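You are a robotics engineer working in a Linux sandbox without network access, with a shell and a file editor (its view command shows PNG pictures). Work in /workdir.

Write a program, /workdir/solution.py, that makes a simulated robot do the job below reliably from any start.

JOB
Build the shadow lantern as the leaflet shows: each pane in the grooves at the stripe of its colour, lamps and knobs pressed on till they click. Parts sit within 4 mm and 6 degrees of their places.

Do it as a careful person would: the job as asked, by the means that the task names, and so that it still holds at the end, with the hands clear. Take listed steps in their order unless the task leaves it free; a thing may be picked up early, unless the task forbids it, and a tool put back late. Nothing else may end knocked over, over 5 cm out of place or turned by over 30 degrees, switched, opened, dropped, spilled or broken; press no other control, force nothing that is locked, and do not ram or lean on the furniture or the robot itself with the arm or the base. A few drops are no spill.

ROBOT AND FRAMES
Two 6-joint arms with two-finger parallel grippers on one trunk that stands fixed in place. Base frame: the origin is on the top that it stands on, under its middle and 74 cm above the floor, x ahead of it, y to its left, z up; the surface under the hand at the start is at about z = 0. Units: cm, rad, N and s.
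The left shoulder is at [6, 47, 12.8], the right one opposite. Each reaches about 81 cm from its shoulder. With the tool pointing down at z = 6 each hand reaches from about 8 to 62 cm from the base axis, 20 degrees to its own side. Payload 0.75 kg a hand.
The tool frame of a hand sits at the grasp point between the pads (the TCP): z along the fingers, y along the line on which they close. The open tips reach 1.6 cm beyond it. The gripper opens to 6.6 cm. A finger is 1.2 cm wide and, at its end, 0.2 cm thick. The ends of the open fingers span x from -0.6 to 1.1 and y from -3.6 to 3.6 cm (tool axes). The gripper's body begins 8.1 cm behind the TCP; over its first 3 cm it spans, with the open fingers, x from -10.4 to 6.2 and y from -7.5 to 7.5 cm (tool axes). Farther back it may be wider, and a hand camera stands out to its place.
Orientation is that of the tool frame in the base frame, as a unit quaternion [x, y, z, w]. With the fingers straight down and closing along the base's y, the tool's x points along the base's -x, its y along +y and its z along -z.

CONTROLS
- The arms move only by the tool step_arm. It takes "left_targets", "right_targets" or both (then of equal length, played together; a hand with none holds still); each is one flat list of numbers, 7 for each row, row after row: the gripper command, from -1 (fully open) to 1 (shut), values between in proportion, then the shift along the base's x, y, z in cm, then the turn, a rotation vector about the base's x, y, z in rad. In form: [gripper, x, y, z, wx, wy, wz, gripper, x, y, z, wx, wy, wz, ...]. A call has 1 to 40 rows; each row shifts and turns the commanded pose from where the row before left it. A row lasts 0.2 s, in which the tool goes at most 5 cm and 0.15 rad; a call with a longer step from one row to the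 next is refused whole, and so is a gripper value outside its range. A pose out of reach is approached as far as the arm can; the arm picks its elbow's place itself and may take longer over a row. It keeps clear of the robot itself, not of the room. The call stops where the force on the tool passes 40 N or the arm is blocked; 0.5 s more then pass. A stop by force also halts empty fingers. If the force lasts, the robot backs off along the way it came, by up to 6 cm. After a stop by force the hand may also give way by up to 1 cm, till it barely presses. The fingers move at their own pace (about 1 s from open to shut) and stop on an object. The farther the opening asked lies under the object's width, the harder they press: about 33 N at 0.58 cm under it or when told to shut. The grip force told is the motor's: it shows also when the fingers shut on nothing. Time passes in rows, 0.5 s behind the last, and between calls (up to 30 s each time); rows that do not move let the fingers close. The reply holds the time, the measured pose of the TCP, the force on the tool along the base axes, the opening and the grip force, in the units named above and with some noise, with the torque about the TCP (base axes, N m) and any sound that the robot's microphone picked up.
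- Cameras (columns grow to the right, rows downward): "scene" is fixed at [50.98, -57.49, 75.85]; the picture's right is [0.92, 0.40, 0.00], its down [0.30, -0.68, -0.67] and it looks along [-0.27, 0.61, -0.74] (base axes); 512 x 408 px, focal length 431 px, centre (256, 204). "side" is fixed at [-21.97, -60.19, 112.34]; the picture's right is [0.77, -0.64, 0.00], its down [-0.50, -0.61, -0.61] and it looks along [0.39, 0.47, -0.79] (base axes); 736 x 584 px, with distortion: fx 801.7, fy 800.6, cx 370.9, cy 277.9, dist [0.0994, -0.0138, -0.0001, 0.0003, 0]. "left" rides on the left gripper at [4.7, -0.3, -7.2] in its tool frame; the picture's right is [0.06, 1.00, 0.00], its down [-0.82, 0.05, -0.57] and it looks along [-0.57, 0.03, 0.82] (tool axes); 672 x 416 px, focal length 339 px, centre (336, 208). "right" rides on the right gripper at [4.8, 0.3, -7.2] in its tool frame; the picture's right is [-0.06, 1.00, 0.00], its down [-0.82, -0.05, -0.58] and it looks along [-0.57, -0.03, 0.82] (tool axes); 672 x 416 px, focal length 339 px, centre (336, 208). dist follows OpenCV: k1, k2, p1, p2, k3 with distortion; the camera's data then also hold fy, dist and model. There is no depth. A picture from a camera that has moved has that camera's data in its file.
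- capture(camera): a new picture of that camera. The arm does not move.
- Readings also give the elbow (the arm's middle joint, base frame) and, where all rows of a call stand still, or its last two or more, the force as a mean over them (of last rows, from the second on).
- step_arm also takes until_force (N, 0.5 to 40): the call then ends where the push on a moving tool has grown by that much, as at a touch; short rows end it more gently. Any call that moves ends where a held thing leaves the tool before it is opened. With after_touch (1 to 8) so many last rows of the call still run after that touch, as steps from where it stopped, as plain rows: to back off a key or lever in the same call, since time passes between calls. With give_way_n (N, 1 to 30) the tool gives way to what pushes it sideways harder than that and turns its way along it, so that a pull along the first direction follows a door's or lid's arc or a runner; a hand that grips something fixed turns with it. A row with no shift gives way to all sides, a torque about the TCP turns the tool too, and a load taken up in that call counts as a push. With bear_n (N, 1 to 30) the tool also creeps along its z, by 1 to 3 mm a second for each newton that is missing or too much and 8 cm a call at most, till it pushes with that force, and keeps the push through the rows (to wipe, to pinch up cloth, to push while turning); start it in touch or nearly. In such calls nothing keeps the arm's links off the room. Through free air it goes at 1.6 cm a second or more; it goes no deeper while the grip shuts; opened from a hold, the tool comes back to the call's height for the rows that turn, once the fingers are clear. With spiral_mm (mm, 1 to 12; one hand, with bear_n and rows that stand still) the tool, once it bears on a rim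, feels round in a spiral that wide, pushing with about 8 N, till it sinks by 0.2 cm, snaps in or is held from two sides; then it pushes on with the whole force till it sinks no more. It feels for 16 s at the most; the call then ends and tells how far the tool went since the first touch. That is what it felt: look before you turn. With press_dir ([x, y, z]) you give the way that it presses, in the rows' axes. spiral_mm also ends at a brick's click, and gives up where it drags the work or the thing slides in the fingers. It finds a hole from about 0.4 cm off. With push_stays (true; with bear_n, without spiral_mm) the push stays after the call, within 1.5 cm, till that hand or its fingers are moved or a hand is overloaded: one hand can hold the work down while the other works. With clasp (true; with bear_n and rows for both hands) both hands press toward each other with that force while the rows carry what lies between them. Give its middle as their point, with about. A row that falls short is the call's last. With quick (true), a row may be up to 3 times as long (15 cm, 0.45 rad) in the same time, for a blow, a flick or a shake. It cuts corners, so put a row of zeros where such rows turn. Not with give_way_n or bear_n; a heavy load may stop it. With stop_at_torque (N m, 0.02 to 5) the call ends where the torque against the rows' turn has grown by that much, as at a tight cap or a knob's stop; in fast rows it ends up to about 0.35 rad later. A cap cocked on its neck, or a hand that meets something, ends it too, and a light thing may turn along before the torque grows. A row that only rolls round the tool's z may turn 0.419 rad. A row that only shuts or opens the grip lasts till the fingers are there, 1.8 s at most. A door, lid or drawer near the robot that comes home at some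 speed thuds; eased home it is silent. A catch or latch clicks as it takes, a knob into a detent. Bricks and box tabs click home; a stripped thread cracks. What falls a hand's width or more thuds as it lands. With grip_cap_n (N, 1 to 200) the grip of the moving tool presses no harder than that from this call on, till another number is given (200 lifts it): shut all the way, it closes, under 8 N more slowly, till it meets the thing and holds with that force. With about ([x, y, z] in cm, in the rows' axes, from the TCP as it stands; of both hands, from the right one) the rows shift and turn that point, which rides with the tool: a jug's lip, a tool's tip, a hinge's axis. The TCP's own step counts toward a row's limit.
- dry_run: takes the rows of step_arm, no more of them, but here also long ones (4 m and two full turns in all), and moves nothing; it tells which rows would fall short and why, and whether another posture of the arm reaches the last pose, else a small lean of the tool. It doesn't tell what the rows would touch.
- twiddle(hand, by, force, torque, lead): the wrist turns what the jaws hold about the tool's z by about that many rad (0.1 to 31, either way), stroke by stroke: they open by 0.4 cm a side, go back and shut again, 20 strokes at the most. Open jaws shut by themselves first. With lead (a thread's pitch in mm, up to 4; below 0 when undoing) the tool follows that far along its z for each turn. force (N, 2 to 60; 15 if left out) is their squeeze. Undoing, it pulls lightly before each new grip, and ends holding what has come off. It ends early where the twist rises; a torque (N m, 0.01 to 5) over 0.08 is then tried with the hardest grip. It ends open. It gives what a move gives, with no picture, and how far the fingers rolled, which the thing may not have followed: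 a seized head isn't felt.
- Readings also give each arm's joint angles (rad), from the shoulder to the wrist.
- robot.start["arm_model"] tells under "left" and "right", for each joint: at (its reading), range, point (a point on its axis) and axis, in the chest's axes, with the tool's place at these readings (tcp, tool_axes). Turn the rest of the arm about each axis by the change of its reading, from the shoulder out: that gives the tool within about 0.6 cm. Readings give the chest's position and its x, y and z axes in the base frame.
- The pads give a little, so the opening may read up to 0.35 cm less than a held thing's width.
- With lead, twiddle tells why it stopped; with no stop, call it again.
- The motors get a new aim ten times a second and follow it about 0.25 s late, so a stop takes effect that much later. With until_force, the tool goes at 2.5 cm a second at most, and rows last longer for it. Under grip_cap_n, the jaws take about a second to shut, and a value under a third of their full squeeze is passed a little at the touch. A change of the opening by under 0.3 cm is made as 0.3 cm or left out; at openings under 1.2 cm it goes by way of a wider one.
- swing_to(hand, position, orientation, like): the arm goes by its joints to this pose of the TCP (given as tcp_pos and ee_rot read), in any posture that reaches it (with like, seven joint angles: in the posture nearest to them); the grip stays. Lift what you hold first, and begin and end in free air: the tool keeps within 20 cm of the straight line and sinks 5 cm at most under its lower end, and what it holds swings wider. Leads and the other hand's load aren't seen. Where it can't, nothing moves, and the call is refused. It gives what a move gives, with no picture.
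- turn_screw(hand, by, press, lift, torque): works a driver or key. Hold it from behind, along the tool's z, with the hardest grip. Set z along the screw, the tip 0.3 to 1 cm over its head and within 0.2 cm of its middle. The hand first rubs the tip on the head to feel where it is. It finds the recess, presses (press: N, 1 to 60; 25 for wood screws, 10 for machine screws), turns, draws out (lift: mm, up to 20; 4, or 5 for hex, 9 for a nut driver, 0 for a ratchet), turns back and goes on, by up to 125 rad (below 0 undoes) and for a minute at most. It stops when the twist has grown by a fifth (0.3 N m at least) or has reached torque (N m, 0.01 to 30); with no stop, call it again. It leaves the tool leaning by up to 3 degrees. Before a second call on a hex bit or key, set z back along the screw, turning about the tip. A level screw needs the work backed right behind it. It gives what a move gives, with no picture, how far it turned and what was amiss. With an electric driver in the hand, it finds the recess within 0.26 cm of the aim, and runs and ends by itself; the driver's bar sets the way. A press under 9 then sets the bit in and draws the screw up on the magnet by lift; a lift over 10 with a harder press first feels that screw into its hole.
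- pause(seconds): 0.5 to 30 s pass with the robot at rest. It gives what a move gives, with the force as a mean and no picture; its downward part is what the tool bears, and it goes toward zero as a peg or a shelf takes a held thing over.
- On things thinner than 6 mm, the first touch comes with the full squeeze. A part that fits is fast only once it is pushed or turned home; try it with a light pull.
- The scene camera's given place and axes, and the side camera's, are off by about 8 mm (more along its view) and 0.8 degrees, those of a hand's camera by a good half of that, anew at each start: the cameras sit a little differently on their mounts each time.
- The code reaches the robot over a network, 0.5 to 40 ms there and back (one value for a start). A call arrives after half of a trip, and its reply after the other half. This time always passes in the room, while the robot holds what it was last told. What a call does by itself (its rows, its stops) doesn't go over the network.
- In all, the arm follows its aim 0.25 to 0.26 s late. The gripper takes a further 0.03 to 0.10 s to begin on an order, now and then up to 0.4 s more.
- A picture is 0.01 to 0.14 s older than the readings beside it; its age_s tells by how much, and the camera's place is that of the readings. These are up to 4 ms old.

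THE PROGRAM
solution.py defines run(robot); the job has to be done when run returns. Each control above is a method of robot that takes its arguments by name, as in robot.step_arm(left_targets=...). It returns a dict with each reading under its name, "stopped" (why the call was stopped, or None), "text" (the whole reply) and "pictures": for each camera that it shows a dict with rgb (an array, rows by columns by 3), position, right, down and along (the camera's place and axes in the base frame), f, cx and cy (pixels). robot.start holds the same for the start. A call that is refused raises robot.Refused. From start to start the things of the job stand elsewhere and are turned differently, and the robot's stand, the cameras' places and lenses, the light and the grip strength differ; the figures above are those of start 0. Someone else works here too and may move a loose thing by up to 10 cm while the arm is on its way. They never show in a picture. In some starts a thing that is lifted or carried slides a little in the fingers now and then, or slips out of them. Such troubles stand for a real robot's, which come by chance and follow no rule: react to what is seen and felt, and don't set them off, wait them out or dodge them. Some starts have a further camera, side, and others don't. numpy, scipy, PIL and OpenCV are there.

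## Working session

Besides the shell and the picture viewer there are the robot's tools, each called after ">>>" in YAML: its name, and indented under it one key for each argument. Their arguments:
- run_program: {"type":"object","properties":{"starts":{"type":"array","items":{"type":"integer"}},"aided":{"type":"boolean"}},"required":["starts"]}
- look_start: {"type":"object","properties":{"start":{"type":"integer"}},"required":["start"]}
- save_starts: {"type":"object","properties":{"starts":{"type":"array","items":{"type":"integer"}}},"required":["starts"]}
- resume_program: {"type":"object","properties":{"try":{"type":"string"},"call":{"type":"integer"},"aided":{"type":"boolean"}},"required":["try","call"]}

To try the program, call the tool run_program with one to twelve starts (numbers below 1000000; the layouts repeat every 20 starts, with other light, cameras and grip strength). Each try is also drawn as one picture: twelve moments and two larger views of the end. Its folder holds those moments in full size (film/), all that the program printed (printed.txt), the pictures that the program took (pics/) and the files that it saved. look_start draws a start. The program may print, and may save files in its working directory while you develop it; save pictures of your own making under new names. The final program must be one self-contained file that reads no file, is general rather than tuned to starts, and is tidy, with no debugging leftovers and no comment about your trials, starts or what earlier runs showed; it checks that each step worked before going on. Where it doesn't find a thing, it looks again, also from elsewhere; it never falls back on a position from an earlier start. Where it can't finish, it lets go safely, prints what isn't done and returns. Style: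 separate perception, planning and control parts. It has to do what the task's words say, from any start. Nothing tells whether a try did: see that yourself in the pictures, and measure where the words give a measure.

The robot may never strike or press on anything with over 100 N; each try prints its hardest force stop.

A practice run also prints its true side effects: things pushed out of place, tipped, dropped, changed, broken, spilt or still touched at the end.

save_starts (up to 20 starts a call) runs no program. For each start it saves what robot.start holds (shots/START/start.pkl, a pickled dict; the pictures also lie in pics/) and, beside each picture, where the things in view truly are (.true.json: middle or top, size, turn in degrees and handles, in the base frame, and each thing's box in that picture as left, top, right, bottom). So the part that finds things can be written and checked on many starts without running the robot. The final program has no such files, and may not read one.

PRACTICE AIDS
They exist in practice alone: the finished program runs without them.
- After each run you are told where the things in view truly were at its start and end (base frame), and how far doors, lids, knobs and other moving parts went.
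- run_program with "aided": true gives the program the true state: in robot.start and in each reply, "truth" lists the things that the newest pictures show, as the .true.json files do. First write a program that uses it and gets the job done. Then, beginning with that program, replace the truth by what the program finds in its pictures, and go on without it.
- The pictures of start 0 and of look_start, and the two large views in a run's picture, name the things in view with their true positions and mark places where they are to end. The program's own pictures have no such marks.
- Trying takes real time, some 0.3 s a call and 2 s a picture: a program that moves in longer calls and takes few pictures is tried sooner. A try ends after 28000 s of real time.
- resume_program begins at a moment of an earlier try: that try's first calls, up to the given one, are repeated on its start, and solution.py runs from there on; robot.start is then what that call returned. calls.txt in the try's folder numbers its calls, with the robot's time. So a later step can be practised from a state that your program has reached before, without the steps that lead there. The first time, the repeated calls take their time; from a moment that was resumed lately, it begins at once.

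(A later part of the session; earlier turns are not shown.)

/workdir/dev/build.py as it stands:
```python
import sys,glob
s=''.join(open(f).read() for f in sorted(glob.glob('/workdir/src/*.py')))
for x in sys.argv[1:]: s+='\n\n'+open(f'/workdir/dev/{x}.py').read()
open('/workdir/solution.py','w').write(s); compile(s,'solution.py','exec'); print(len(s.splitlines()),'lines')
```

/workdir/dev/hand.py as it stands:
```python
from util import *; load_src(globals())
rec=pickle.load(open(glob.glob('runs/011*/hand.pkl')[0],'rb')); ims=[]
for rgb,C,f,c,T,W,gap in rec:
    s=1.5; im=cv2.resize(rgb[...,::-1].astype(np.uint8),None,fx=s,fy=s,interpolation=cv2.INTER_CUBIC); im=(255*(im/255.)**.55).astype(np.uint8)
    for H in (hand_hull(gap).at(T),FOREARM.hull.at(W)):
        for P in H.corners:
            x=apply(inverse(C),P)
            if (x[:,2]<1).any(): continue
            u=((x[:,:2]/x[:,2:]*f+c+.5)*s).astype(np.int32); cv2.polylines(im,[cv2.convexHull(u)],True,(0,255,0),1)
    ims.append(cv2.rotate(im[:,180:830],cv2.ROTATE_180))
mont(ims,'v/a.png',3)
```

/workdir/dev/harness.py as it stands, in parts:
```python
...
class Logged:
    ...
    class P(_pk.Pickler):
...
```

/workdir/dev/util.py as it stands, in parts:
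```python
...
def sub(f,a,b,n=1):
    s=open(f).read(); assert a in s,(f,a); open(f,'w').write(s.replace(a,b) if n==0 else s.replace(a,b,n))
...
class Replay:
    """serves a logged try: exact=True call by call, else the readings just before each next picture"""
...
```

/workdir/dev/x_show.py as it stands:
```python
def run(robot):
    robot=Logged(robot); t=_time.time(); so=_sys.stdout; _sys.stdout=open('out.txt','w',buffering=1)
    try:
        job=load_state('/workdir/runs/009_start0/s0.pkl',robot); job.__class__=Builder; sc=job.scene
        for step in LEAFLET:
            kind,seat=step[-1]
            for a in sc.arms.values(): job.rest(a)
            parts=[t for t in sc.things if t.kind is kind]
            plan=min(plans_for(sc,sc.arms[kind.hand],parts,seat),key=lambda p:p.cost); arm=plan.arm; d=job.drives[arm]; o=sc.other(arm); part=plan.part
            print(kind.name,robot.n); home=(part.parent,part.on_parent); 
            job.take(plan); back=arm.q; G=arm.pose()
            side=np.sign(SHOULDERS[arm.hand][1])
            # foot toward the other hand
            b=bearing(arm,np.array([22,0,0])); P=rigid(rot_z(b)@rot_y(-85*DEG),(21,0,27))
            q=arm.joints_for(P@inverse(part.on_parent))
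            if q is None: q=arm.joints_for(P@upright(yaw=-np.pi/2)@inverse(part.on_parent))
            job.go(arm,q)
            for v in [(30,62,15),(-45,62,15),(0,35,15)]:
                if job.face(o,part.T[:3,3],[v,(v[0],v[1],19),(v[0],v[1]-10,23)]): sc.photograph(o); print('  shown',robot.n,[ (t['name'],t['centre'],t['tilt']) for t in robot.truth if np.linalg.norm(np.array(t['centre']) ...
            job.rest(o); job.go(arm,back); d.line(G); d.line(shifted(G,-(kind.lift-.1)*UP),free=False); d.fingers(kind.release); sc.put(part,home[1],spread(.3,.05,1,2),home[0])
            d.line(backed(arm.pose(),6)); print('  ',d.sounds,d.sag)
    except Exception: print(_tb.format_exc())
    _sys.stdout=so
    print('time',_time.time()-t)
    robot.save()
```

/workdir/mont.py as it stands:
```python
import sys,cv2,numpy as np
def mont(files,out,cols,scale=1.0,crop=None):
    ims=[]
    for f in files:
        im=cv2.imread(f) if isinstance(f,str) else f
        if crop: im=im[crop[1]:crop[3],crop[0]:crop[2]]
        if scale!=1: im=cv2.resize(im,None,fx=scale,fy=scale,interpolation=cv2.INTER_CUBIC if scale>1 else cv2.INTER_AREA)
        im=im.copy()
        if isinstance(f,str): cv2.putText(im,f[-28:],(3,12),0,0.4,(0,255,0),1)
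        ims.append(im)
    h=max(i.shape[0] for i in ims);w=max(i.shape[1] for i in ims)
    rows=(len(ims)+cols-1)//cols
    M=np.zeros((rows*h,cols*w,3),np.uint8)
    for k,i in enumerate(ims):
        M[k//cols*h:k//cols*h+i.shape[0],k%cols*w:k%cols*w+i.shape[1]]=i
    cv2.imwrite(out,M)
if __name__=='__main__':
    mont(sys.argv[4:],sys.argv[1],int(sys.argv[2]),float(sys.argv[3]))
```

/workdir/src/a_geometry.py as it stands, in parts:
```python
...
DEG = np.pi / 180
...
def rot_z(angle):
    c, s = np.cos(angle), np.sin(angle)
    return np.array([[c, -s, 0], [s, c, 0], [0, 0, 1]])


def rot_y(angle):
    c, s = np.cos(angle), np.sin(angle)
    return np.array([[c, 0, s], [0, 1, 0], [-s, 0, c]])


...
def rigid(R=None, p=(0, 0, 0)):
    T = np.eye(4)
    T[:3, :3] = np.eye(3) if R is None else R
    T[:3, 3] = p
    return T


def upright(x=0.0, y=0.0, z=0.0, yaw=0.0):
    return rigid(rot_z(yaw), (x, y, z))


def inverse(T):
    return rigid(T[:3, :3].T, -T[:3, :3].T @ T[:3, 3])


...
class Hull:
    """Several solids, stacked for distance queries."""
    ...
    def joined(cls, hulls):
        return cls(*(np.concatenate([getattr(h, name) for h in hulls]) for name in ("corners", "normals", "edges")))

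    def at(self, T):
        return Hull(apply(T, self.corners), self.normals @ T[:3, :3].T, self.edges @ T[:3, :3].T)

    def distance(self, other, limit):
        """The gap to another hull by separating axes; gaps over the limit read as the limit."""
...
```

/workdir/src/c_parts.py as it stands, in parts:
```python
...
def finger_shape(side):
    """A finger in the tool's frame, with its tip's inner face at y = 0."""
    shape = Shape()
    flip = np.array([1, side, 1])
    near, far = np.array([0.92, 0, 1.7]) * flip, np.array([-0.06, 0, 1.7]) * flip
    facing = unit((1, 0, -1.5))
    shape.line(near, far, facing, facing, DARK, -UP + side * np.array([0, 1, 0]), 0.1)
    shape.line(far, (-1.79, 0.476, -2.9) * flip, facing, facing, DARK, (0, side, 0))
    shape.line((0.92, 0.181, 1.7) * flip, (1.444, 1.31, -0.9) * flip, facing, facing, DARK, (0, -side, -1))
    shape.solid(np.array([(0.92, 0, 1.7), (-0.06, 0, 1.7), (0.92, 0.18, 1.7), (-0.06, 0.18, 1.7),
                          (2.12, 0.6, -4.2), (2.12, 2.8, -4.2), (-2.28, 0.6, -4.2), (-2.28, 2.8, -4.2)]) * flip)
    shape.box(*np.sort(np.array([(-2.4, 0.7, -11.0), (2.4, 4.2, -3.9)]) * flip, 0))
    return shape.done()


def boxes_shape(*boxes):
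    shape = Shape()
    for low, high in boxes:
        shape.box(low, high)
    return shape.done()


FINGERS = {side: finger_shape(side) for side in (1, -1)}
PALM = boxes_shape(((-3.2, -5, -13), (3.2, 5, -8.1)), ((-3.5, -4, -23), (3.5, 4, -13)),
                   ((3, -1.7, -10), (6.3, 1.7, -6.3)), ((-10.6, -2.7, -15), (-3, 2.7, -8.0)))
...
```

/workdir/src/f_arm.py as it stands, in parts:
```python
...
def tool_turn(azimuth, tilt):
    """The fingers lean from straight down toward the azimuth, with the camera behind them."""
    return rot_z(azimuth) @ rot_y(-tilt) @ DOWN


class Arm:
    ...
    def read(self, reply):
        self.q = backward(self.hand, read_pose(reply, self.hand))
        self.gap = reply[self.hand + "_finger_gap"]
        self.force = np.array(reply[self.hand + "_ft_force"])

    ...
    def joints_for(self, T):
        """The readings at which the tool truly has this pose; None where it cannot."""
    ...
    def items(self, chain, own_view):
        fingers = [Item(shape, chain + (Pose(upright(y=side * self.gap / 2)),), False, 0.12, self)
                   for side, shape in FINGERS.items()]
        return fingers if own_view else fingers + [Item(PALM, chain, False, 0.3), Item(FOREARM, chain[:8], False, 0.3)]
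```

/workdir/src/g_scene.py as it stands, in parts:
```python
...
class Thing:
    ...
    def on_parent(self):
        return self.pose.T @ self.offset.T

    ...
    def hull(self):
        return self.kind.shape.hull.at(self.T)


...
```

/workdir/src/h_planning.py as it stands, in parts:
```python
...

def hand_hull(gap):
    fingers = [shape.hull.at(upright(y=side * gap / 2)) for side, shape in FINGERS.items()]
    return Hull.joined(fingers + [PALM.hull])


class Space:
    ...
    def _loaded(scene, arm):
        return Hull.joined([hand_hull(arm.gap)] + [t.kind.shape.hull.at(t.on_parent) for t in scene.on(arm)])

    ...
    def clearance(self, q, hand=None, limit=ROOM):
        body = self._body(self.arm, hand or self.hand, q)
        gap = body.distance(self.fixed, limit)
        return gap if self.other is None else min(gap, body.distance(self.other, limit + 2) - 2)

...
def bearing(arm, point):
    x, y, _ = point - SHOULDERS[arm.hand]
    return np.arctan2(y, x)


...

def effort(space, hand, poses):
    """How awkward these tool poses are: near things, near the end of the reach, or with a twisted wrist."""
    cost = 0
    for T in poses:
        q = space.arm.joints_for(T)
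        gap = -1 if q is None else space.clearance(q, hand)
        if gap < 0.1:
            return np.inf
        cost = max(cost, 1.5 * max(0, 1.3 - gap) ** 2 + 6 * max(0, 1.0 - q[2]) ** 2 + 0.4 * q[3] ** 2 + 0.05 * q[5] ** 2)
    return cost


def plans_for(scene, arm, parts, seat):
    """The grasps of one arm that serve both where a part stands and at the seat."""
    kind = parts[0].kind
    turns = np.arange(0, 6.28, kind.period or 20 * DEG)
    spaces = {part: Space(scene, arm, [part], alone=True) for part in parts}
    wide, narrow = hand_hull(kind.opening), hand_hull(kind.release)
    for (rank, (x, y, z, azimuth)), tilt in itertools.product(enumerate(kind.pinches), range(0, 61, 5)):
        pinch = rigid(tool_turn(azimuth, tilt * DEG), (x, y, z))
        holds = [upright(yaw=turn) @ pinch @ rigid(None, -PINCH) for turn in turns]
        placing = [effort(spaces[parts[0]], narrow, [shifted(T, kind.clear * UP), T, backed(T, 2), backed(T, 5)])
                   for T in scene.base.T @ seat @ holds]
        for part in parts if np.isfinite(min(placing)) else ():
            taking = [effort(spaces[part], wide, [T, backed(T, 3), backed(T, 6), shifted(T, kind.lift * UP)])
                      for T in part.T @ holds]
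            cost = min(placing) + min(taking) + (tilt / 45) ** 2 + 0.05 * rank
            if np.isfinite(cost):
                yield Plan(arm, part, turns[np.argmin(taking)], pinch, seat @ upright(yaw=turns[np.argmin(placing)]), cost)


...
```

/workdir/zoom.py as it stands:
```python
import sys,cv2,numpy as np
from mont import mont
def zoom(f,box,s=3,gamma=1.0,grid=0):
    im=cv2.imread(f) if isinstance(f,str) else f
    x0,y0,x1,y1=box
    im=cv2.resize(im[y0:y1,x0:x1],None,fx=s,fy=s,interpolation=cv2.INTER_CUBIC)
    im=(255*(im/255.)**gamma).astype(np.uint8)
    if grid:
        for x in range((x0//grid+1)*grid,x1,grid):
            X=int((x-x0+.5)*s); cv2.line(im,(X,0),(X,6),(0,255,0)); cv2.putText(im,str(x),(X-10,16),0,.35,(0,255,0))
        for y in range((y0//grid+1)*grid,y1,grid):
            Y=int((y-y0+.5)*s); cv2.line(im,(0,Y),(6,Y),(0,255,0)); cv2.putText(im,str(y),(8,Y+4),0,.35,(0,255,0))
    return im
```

View /workdir/v/a.png

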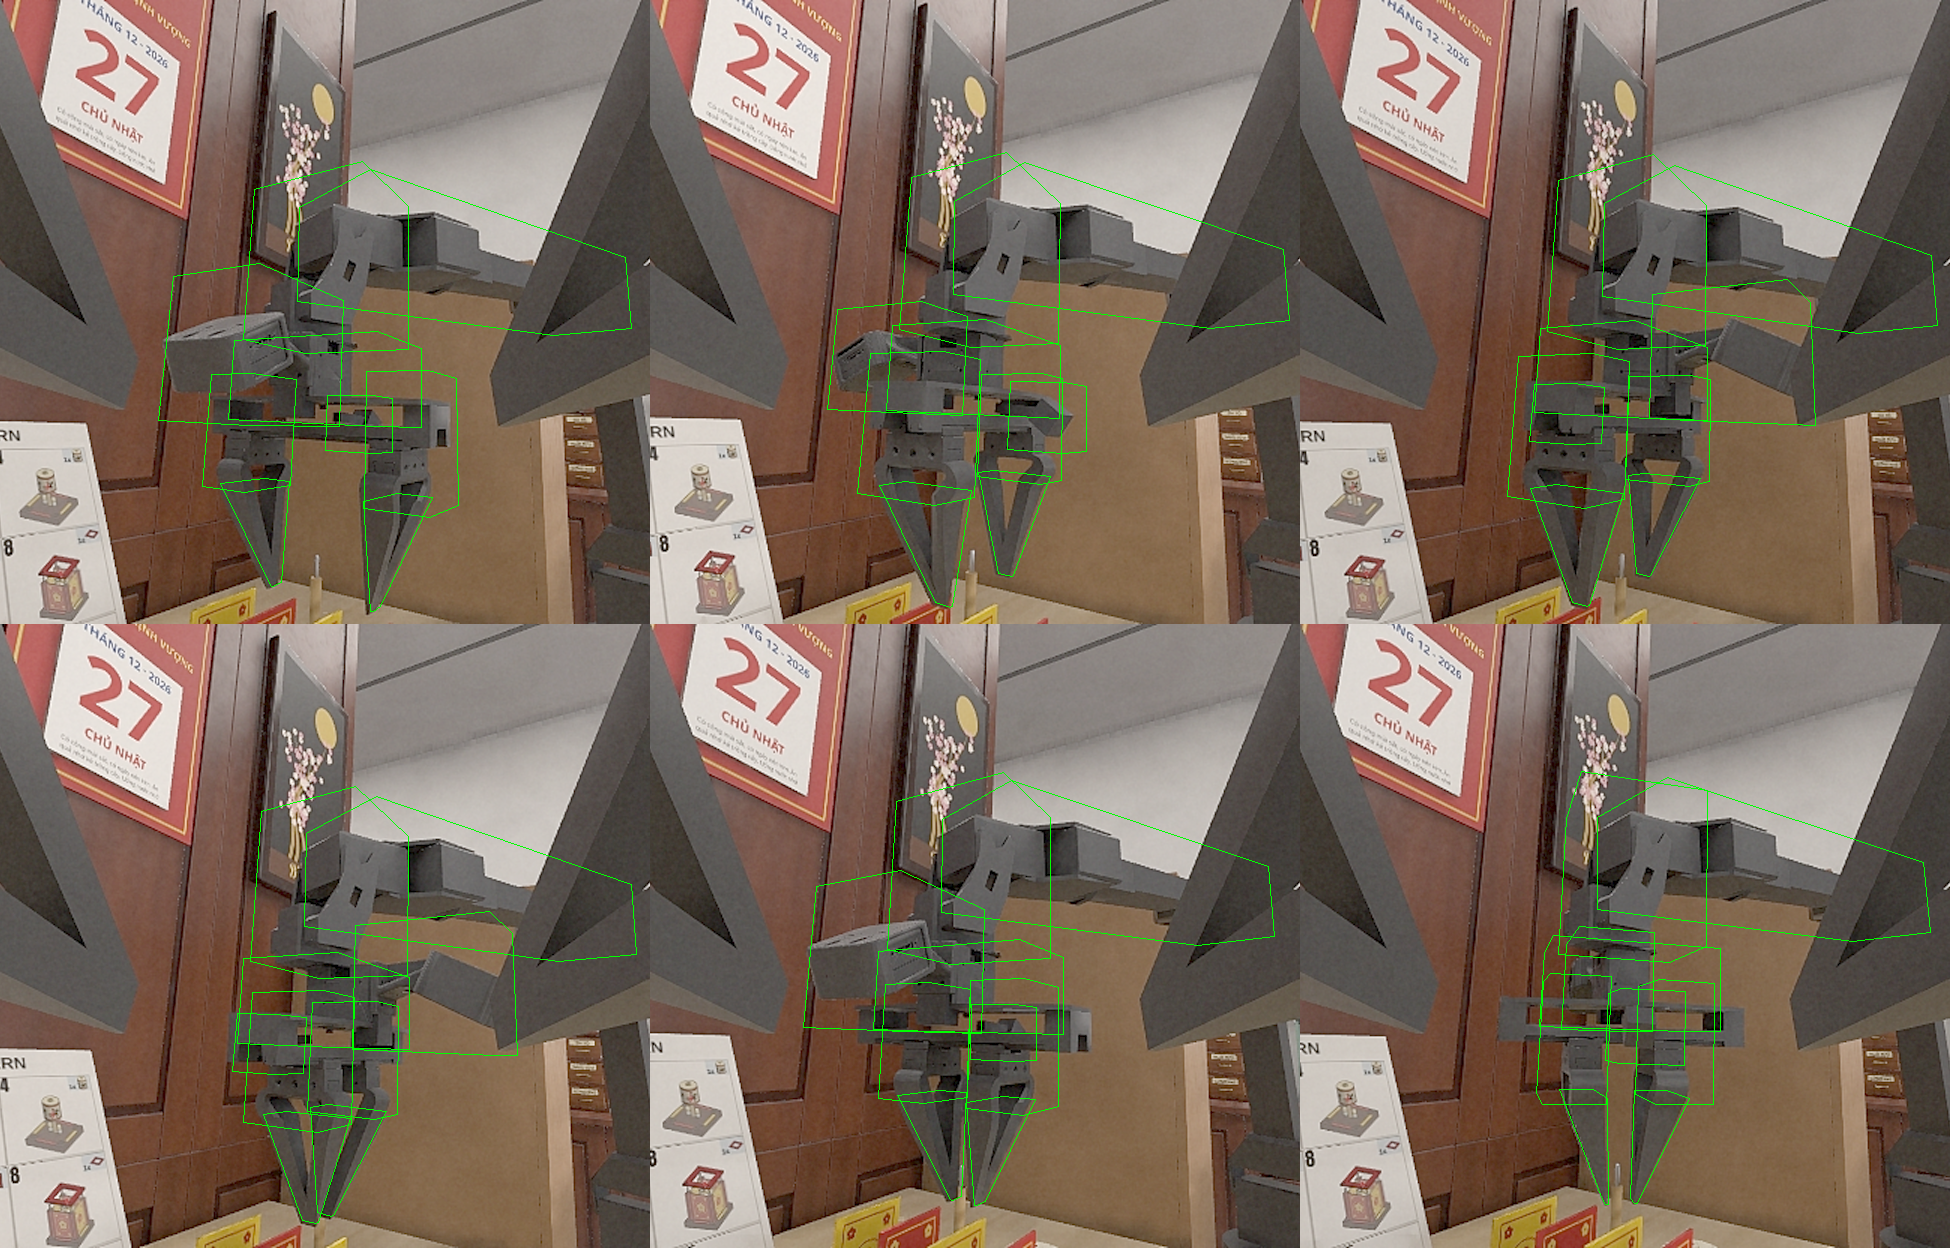

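```bash
cd /workdir; python3 - <<'E'
import sys; sys.path.insert(0,'dev')
from util import sub
f='src/c_parts.py'
sub(f,'[(-2.4, 0.7, -11.0), (2.4, 4.2, -3.9)]','[(-2.4, 0.2, -7.4), (2.4, 2.9, -3.9)]')
s=open(f).read(); i=s.index('PALM =')
open(f,'w').write(s[:i]+'''PALM = boxes_shape(((-2.2, -7.6, -10), (2.2, 7.6, -7.0)), ((-2.8, -2.9, -22.5), (3.2, 2.9, -10)),
                   ((2, -1.7, -9.8), (6.3, 1.7, -6.6)), ((-10.6, -2.6, -14.5), (-2.8, 2.6, -9.3)))
FOREARM = boxes_shape(((-2.8, -3.2, -33), (2.8, 3.2, 2)))
''')
E
python3 dev/hand.py
```

```text
(no output)
```

View /workdir/v/a.png

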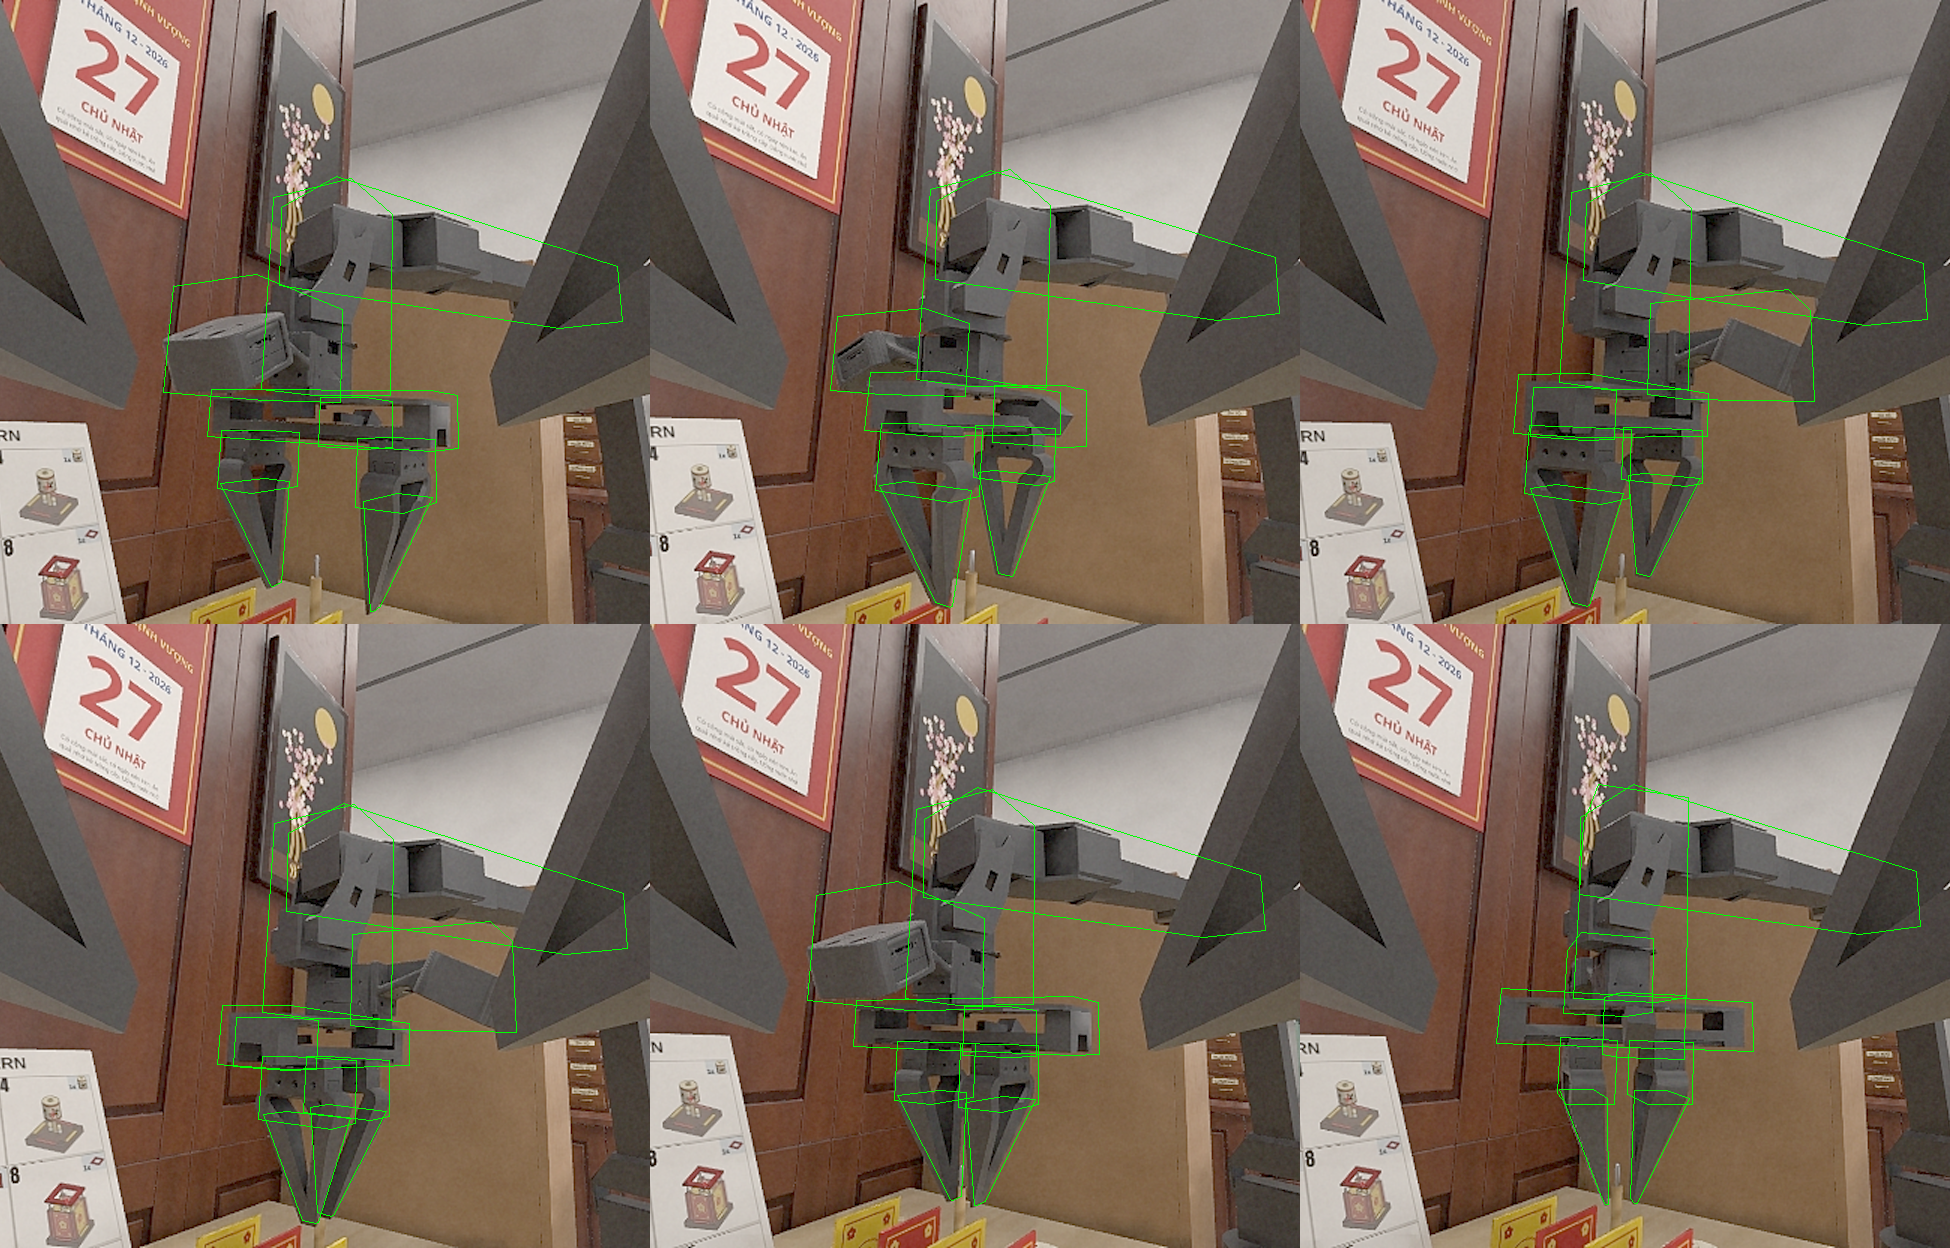

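```bash
cd /workdir; python3 - <<'E'
import sys; sys.path.insert(0,'dev')
from util import sub
f='src/h_planning.py'
sub(f,'''def hand_hull(gap):
    fingers = [shape.hull.at(upright(y=side * gap / 2)) for side, shape in FINGERS.items()]
    return Hull.joined(fingers + [PALM.hull])
''','''def finger_hull(gap):
    return Hull.joined([shape.hull.at(upright(y=side * gap / 2)) for side, shape in FINGERS.items()])
''')
sub(f,"Hull.joined([hand_hull(arm.gap)] + [t.kind","Hull.joined([finger_hull(arm.gap), PALM.hull] + [t.kind")
s=open(f).read(); i=s.index('def effort'); j=s.index('def plans_for')
s=s[:i]+'''def effort(space, fingers, poses):
    """How awkward these tool poses are: near things, near the end of the reach, or with a twisted wrist."""
    cost = 0
    for T in poses:
        q = space.arm.joints_for(T)
        if q is None:
            return np.inf
        tight, roomy = fingers.at(T).distance(space.fixed, 1.3), space.clearance(q, PALM.hull, 2.2)
        if tight < 0.1 or roomy < 0.7:
            return np.inf
        cost = max(cost, 1.5 * (1.3 - tight) ** 2 + (2.2 - roomy) ** 2 + 6 * max(0, 1 - q[2]) ** 2
                   + 0.4 * q[3] ** 2 + 0.05 * q[5] ** 2)
    return cost


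'''+s[j:]
s=s.replace('hand_hull(kind.opening), hand_hull(kind.release)','finger_hull(kind.opening), finger_hull(kind.release)')
open(f,'w').write(s)
sub('dev/x_show.py','''            b=bearing(arm,np.array([22,0,0])); P=rigid(rot_z(b)@rot_y(-85*DEG),(21,0,27))
            q=arm.joints_for(P@inverse(part.on_parent))
            if q is None: q=arm.joints_for(P@upright(yaw=-np.pi/2)@inverse(part.on_parent))
''','''            b=bearing(arm,np.array([18,0,0])); q=None
            for tl in (80,75,70,65,60,55):
                if q is None:
                    T=rigid(tool_turn(b,tl*DEG)); T[:3,3]=np.array([18,0,24])-T[:3,:3]@part.on_parent[:3,3]; q=arm.joints_for(T)
''')
sub('dev/x_show.py',"[(30,62,15),(-45,62,15),(0,35,15)]","[(0,70,15),(45,62,15),(-30,35,15)]")
E
python3 dev/build.py harness x_show; (python3 dev/t3.py 11 17 0 > /tmp/a.txt 2>&1 & python3 dev/t3.py 16 3 8 > /tmp/b.txt 2>&1; wait); cat /tmp/a.txt /tmp/b.txt
```

```text
1551 lines
11 [22.1 -0.6] -98 lam 10/0.7 lam 10/0.7 spi 0/0.0 dru 5/0.0 van 0/1.5 pos 15/0.3 pos 10/0.1 pos 0/0.1 pos 5/0.0 yel* 45/4.1 red 20/0.8 red 15/0.9 yel 15/1.0 top 0/2.5 kno 15/1.9 kno 5/1.4 kno 0/1.2 kno 0/1.2 14
17 [16.1  0.5] -83 lam 10/0.7 lam 10/0.7 spi 0/0.0 dru 5/0.0 van 0/1.5 pos 10/0.1 pos 5/0.1 pos 0/0.0 pos 5/0.1 yel 30/2.4 red 15/0.8 red 15/0.9 yel 15/1.0 top 5/2.6 kno 5/1.5 kno 5/1.4 kno 0/1.2 kno 0/1.2 14
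0 [31.1 -4.4] 171 lam 10/0.6 lam 10/0.7 spi 0/0.0 dru 5/0.0 van 0/1.4 pos* 40/1.5 pos 20/0.5 pos 20/0.4 pos 5/0.1 red 35/2.4 yel 15/0.9 yel 15/0.9 red 15/1.0 top 5/2.7 kno* 40/3.0 kno 20/2.1 kno 15/1.9 kno 0/1.2 12
16 [22.3 -0.4] -18 lam 10/0.7 lam 10/0.8 spi 0/0.0 dru 5/0.0 van 0/1.3 pos 20/0.4 pos 5/0.1 pos 0/0.1 pos 0/0.1 red* 40/2.5 yel 15/0.8 yel 15/0.9 red 15/1.0 top 5/2.7 kno 15/1.9 kno 0/1.4 kno 0/1.2 kno 0/1.2 14
3 [36.1 -0.7] 0 lam 10/0.6 lam 10/0.7 spi 15/0.1 dru 20/0.2 van 10/1.8 pos 30/1.3 pos 20/0.4 pos 15/0.2 pos 5/0.1 red* 45/4.0 yel 30/2.0 yel 15/0.9 red 15/1.0 top 5/2.6 kno 25/2.9 kno 20/2.1 kno 10/1.7 kno 0/1.2 10
8 [30.6  0.2] -8 lam 10/0.6 lam 10/0.7 spi 10/0.1 dru 15/0.1 van 0/1.6 pos 25/0.6 pos 10/0.2 pos 5/0.1 pos 5/0.0 red* 45/3.1 yel 20/1.2 yel 15/0.9 red 15/1.0 top 5/2.6 kno 20/2.2 kno 10/1.6 kno 5/1.4 kno 0/1.2 12
```

>>> resume_program:
  try: "009_start0"
  call: 30
  aided: true

```text
start 0: the program ran to its end; ended at 518 s after 171 calls; force stops 0; side effects: none; picture: runs/012_start0/film.png
truly, at the start (base frame, cm): lantern base middle [31.1, -4.4, 1.9], turned 171.0 degrees; bamboo spindle middle [37.0, -34.5, 7.2], turned -90.0 degrees; picture drum middle [28.0, -34.5, 3.9], turned -90.0 degrees; vane wheel middle [19.0, -33.5, 1.7], turned -90.0 degrees; lantern post middle [39.5, 25.0, 8.2], turned -90.0 degrees; lantern post middle [39.5, 20.0, 8.2], turned -90.0 degrees; lantern post middle [39.5, 15.0, 8.2], turned -90.0 degrees; lantern post middle [39.5, 10.0, 8.2], turned -90.0 degrees; red lantern pane middle [24.9, -23.0, 6.1], turned -90.0 degrees; yellow lantern pane middle [29.9, -23.0, 6.1], turned -90.0 degrees; red lantern pane middle [34.9, -23.0, 6.1], turned -90.0 degrees;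 yellow lantern pane middle [39.9, -23.0, 6.1], turned -90.0 degrees; lantern top frame middle [24.5, 12.8, 1.6], turned -90.0 degrees; little lamp middle [18.0, -19.0, 1.8], turned -90.0 degrees; little lamp middle [18.0, -23.5, 1.8], turned -90.0 degrees; gold knob middle [18.5, 26.0, 1.7], turned -90.0 degrees
truly, at the end (base frame, cm): lantern base middle [31.1, -4.4, 1.9], turned 171.0 degrees; bamboo spindle middle [44.5, -31.1, 2.0], turned -107.0 degrees; picture drum middle [28.2, -34.4, 3.9], turned -89.0 degrees; vane wheel middle [19.0, -33.7, 1.7], turned -86.0 degrees; lantern post middle [39.5, 25.0, 8.2], turned -90.0 degrees; lantern post middle [39.5, 20.0, 8.2], turned -90.0 degrees; lantern post middle [39.5, 15.0, 8.2], turned -90.0 degrees; lantern post middle [39.5, 10.0, 8.2], turned -90.0 degrees; red lantern pane middle [25.0, -23.1, 6.1], turned -90.0 degrees; yellow lantern pane middle [30.0, -23.1, 6.1], turned -90.0 degrees; red lantern pane middle [35.1, -23.9, 6.9], turned -90.0 degrees; yellow lantern pane middle [40.0, -23.0, 6.1], turned -90.0 degrees; lantern top frame middle [24.6, 12.7, 1.6], turned -90.0 degrees; little lamp middle [18.0, -19.1, 1.8], turned -90.0 degrees; little lamp middle [18.0, -23.6, 1.8], turned -88.0 degrees; gold knob middle [18.5, 25.9, 1.7], turned -90.0 degrees
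time 526.2776532173157
```

```bash
cd /workdir; cat $(ls -d runs/* | tail -1)/out.txt | head -120
```

```text
lamp 1
  before grasp 0.94 54 [ 17.879 -23.472   1.807]
  grasp error [ 0.138 -0.192 -0.059 -0.005  0.004  0.   ]
  gap 1.24 error [ 0.128 -0.173 -0.078 -0.005  0.004  0.   ]
  shown 11 [('little lamp', [17.8, -0.5, 24.2], 50)] [17.684 -0.454 24.118]
  shown 13 [('little lamp', [17.8, -0.5, 24.2], 50)] [17.701 -0.462 24.157]
  shown 15 [('little lamp', [17.9, -0.5, 24.2], 50)] [17.714 -0.461 24.201]
   [] [-0.001  0.015  0.    -0.004 -0.025  0.013]
spindle 22
  before grasp 0.84 61 [ 36.94  -34.583   7.026]
  grasp error [ 0.128 -0.03   0.022 -0.001  0.003  0.   ]
  gap 1.06 error [ 0.128 -0.029  0.012 -0.     0.001  0.   ]
  shown 32 [('bamboo spindle', [16.6, -5.7, 26.6], 65)] [16.459 -5.656 26.546]
  shown 34 [('bamboo spindle', [16.6, -5.7, 26.7], 65)] [16.448 -5.67  26.58 ]
  shown 36 [('bamboo spindle', [16.6, -5.7, 26.7], 65)] [16.442 -5.698 26.632]
   [] [ 0.003 -0.002  0.005 -0.002 -0.021  0.007]
drum 43
  before grasp 0.99 130 [ 27.876 -34.598   3.923]
  grasp error [ 0.075  0.007 -0.116 -0.001 -0.001  0.007]
  gap 5.52 error [ 0.06   0.013 -0.135 -0.001 -0.001  0.007]
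  shown 53 [('picture drum', [17.2, -2.2, 25.7], 55)] [17.035 -2.199 25.659]
  shown 55 [('picture drum', [17.2, -2.2, 25.7], 55)] [17.048 -2.207 25.663]
  shown 57 [('picture drum', [17.3, -2.2, 25.7], 55)] [17.058 -2.217 25.673]
   [] [ 0.005  0.009  0.011 -0.007 -0.028  0.013]
vane wheel 64
  before grasp 0.78 120 [ 18.927 -33.642   1.657]
  grasp error [-0.005 -0.111 -0.003 -0.001  0.    -0.   ]
  gap 5.57 error [-0.025 -0.091 -0.003 -0.001  0.    -0.   ]
  shown 74 [('vane wheel', [18.0, 0.0, 23.5], 54)] [17.836  0.16  23.481]
  shown 76 [('vane wheel', [18.0, 0.0, 23.5], 55)] [17.854  0.153 23.502]
  shown 78 [('vane wheel', [18.0, 0.0, 23.6], 55)] [17.865  0.142 23.522]
   [] [ 0.005  0.018  0.012  0.    -0.038  0.008]
post 85
  before grasp 0.96 137 [39.437 10.252  8.102]
  grasp error [ 0.066 -0.167  0.005  0.004  0.001  0.   ]
  gap 1.7 error [ 0.054 -0.157 -0.     0.001  0.001  0.001]
  shown 95 [('lantern post', [16.5, 4.7, 29.9], 46)] [16.439  5.036 29.766]
  shown 97 [('lantern post', [16.5, 4.8, 29.9], 46)] [16.439  5.049 29.743]
  shown 99 [('lantern post', [16.5, 4.8, 29.8], 46)] [16.45   5.072 29.679]
   [] [-0.001 -0.022  0.012  0.003 -0.019 -0.002]
red pane 107
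  before grasp 0.97 62 [ 35.032 -22.98    6.031]
  grasp error [-0.068 -0.099  0.136  0.003 -0.002 -0.002]
  gap 0.21 error [-0.068 -0.109  0.135  0.002 -0.001  0.003]
  shown 117 [('red lantern pane', [17.6, -2.3, 29.1], 25)] [17.404 -2.342 29.292]
  shown 119 [('red lantern pane', [17.6, -2.3, 29.2], 25)] [17.414 -2.342 29.302]
  shown 121 [('red lantern pane', [17.6, -2.3, 29.2], 25)] [17.434 -2.342 29.311]
   [] [ 0.    -0.01   0.015  0.008 -0.024  0.017]
top frame 129
  before grasp 0.94 195 [24.445 13.206  1.578]
  grasp error [ 0.133 -0.078 -0.049 -0.001  0.001  0.001]
  gap 2.07 error [ 0.099 -0.047 -0.06  -0.002 -0.     0.001]
  shown 139 [('lantern top frame', [17.8, -0.5, 24.2], 45)] [17.738 -0.131 24.065]
  shown 141 [('lantern top frame', [17.8, -0.5, 24.2], 45)] [17.728 -0.13  24.073]
  shown 143 [('lantern top frame', [17.8, -0.5, 24.2], 45)] [17.728 -0.111 24.085]
   [] [ 0.001 -0.003  0.005  0.001 -0.017 -0.002]
knob 151
  before grasp 0.78 54 [18.435 21.876  1.621]
  grasp error [-0.079 -0.096 -0.03   0.003 -0.002  0.005]
  gap 1.54 error [-0.104 -0.097 -0.032  0.003 -0.002  0.005]
  shown 161 [] [17.984  0.333 24.528]
  shown 163 [] [17.974  0.343 24.538]
  shown 165 [] [17.956  0.353 24.558]
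   [] [-0.002  0.009  0.005  0.014 -0.019 -0.02 ]
```

```bash
cd /workdir; cat > dev/t6.py <<'E'
from util import *
r=Replay('012_start0'); caps=sorted(r.file); ims=[]
for k,i in enumerate(caps):
    if k%4:
        im=cv2.imread(r.file[i]); ims.append(cv2.rotate(zoom(im,(216,20,456,260),2,.7),cv2.ROTATE_180))
mont(ims[:12],'v/a.png',3); mont(ims[12:],'v/b.png',3)
E
python3 dev/t6.py
```

```text
(no output)
```

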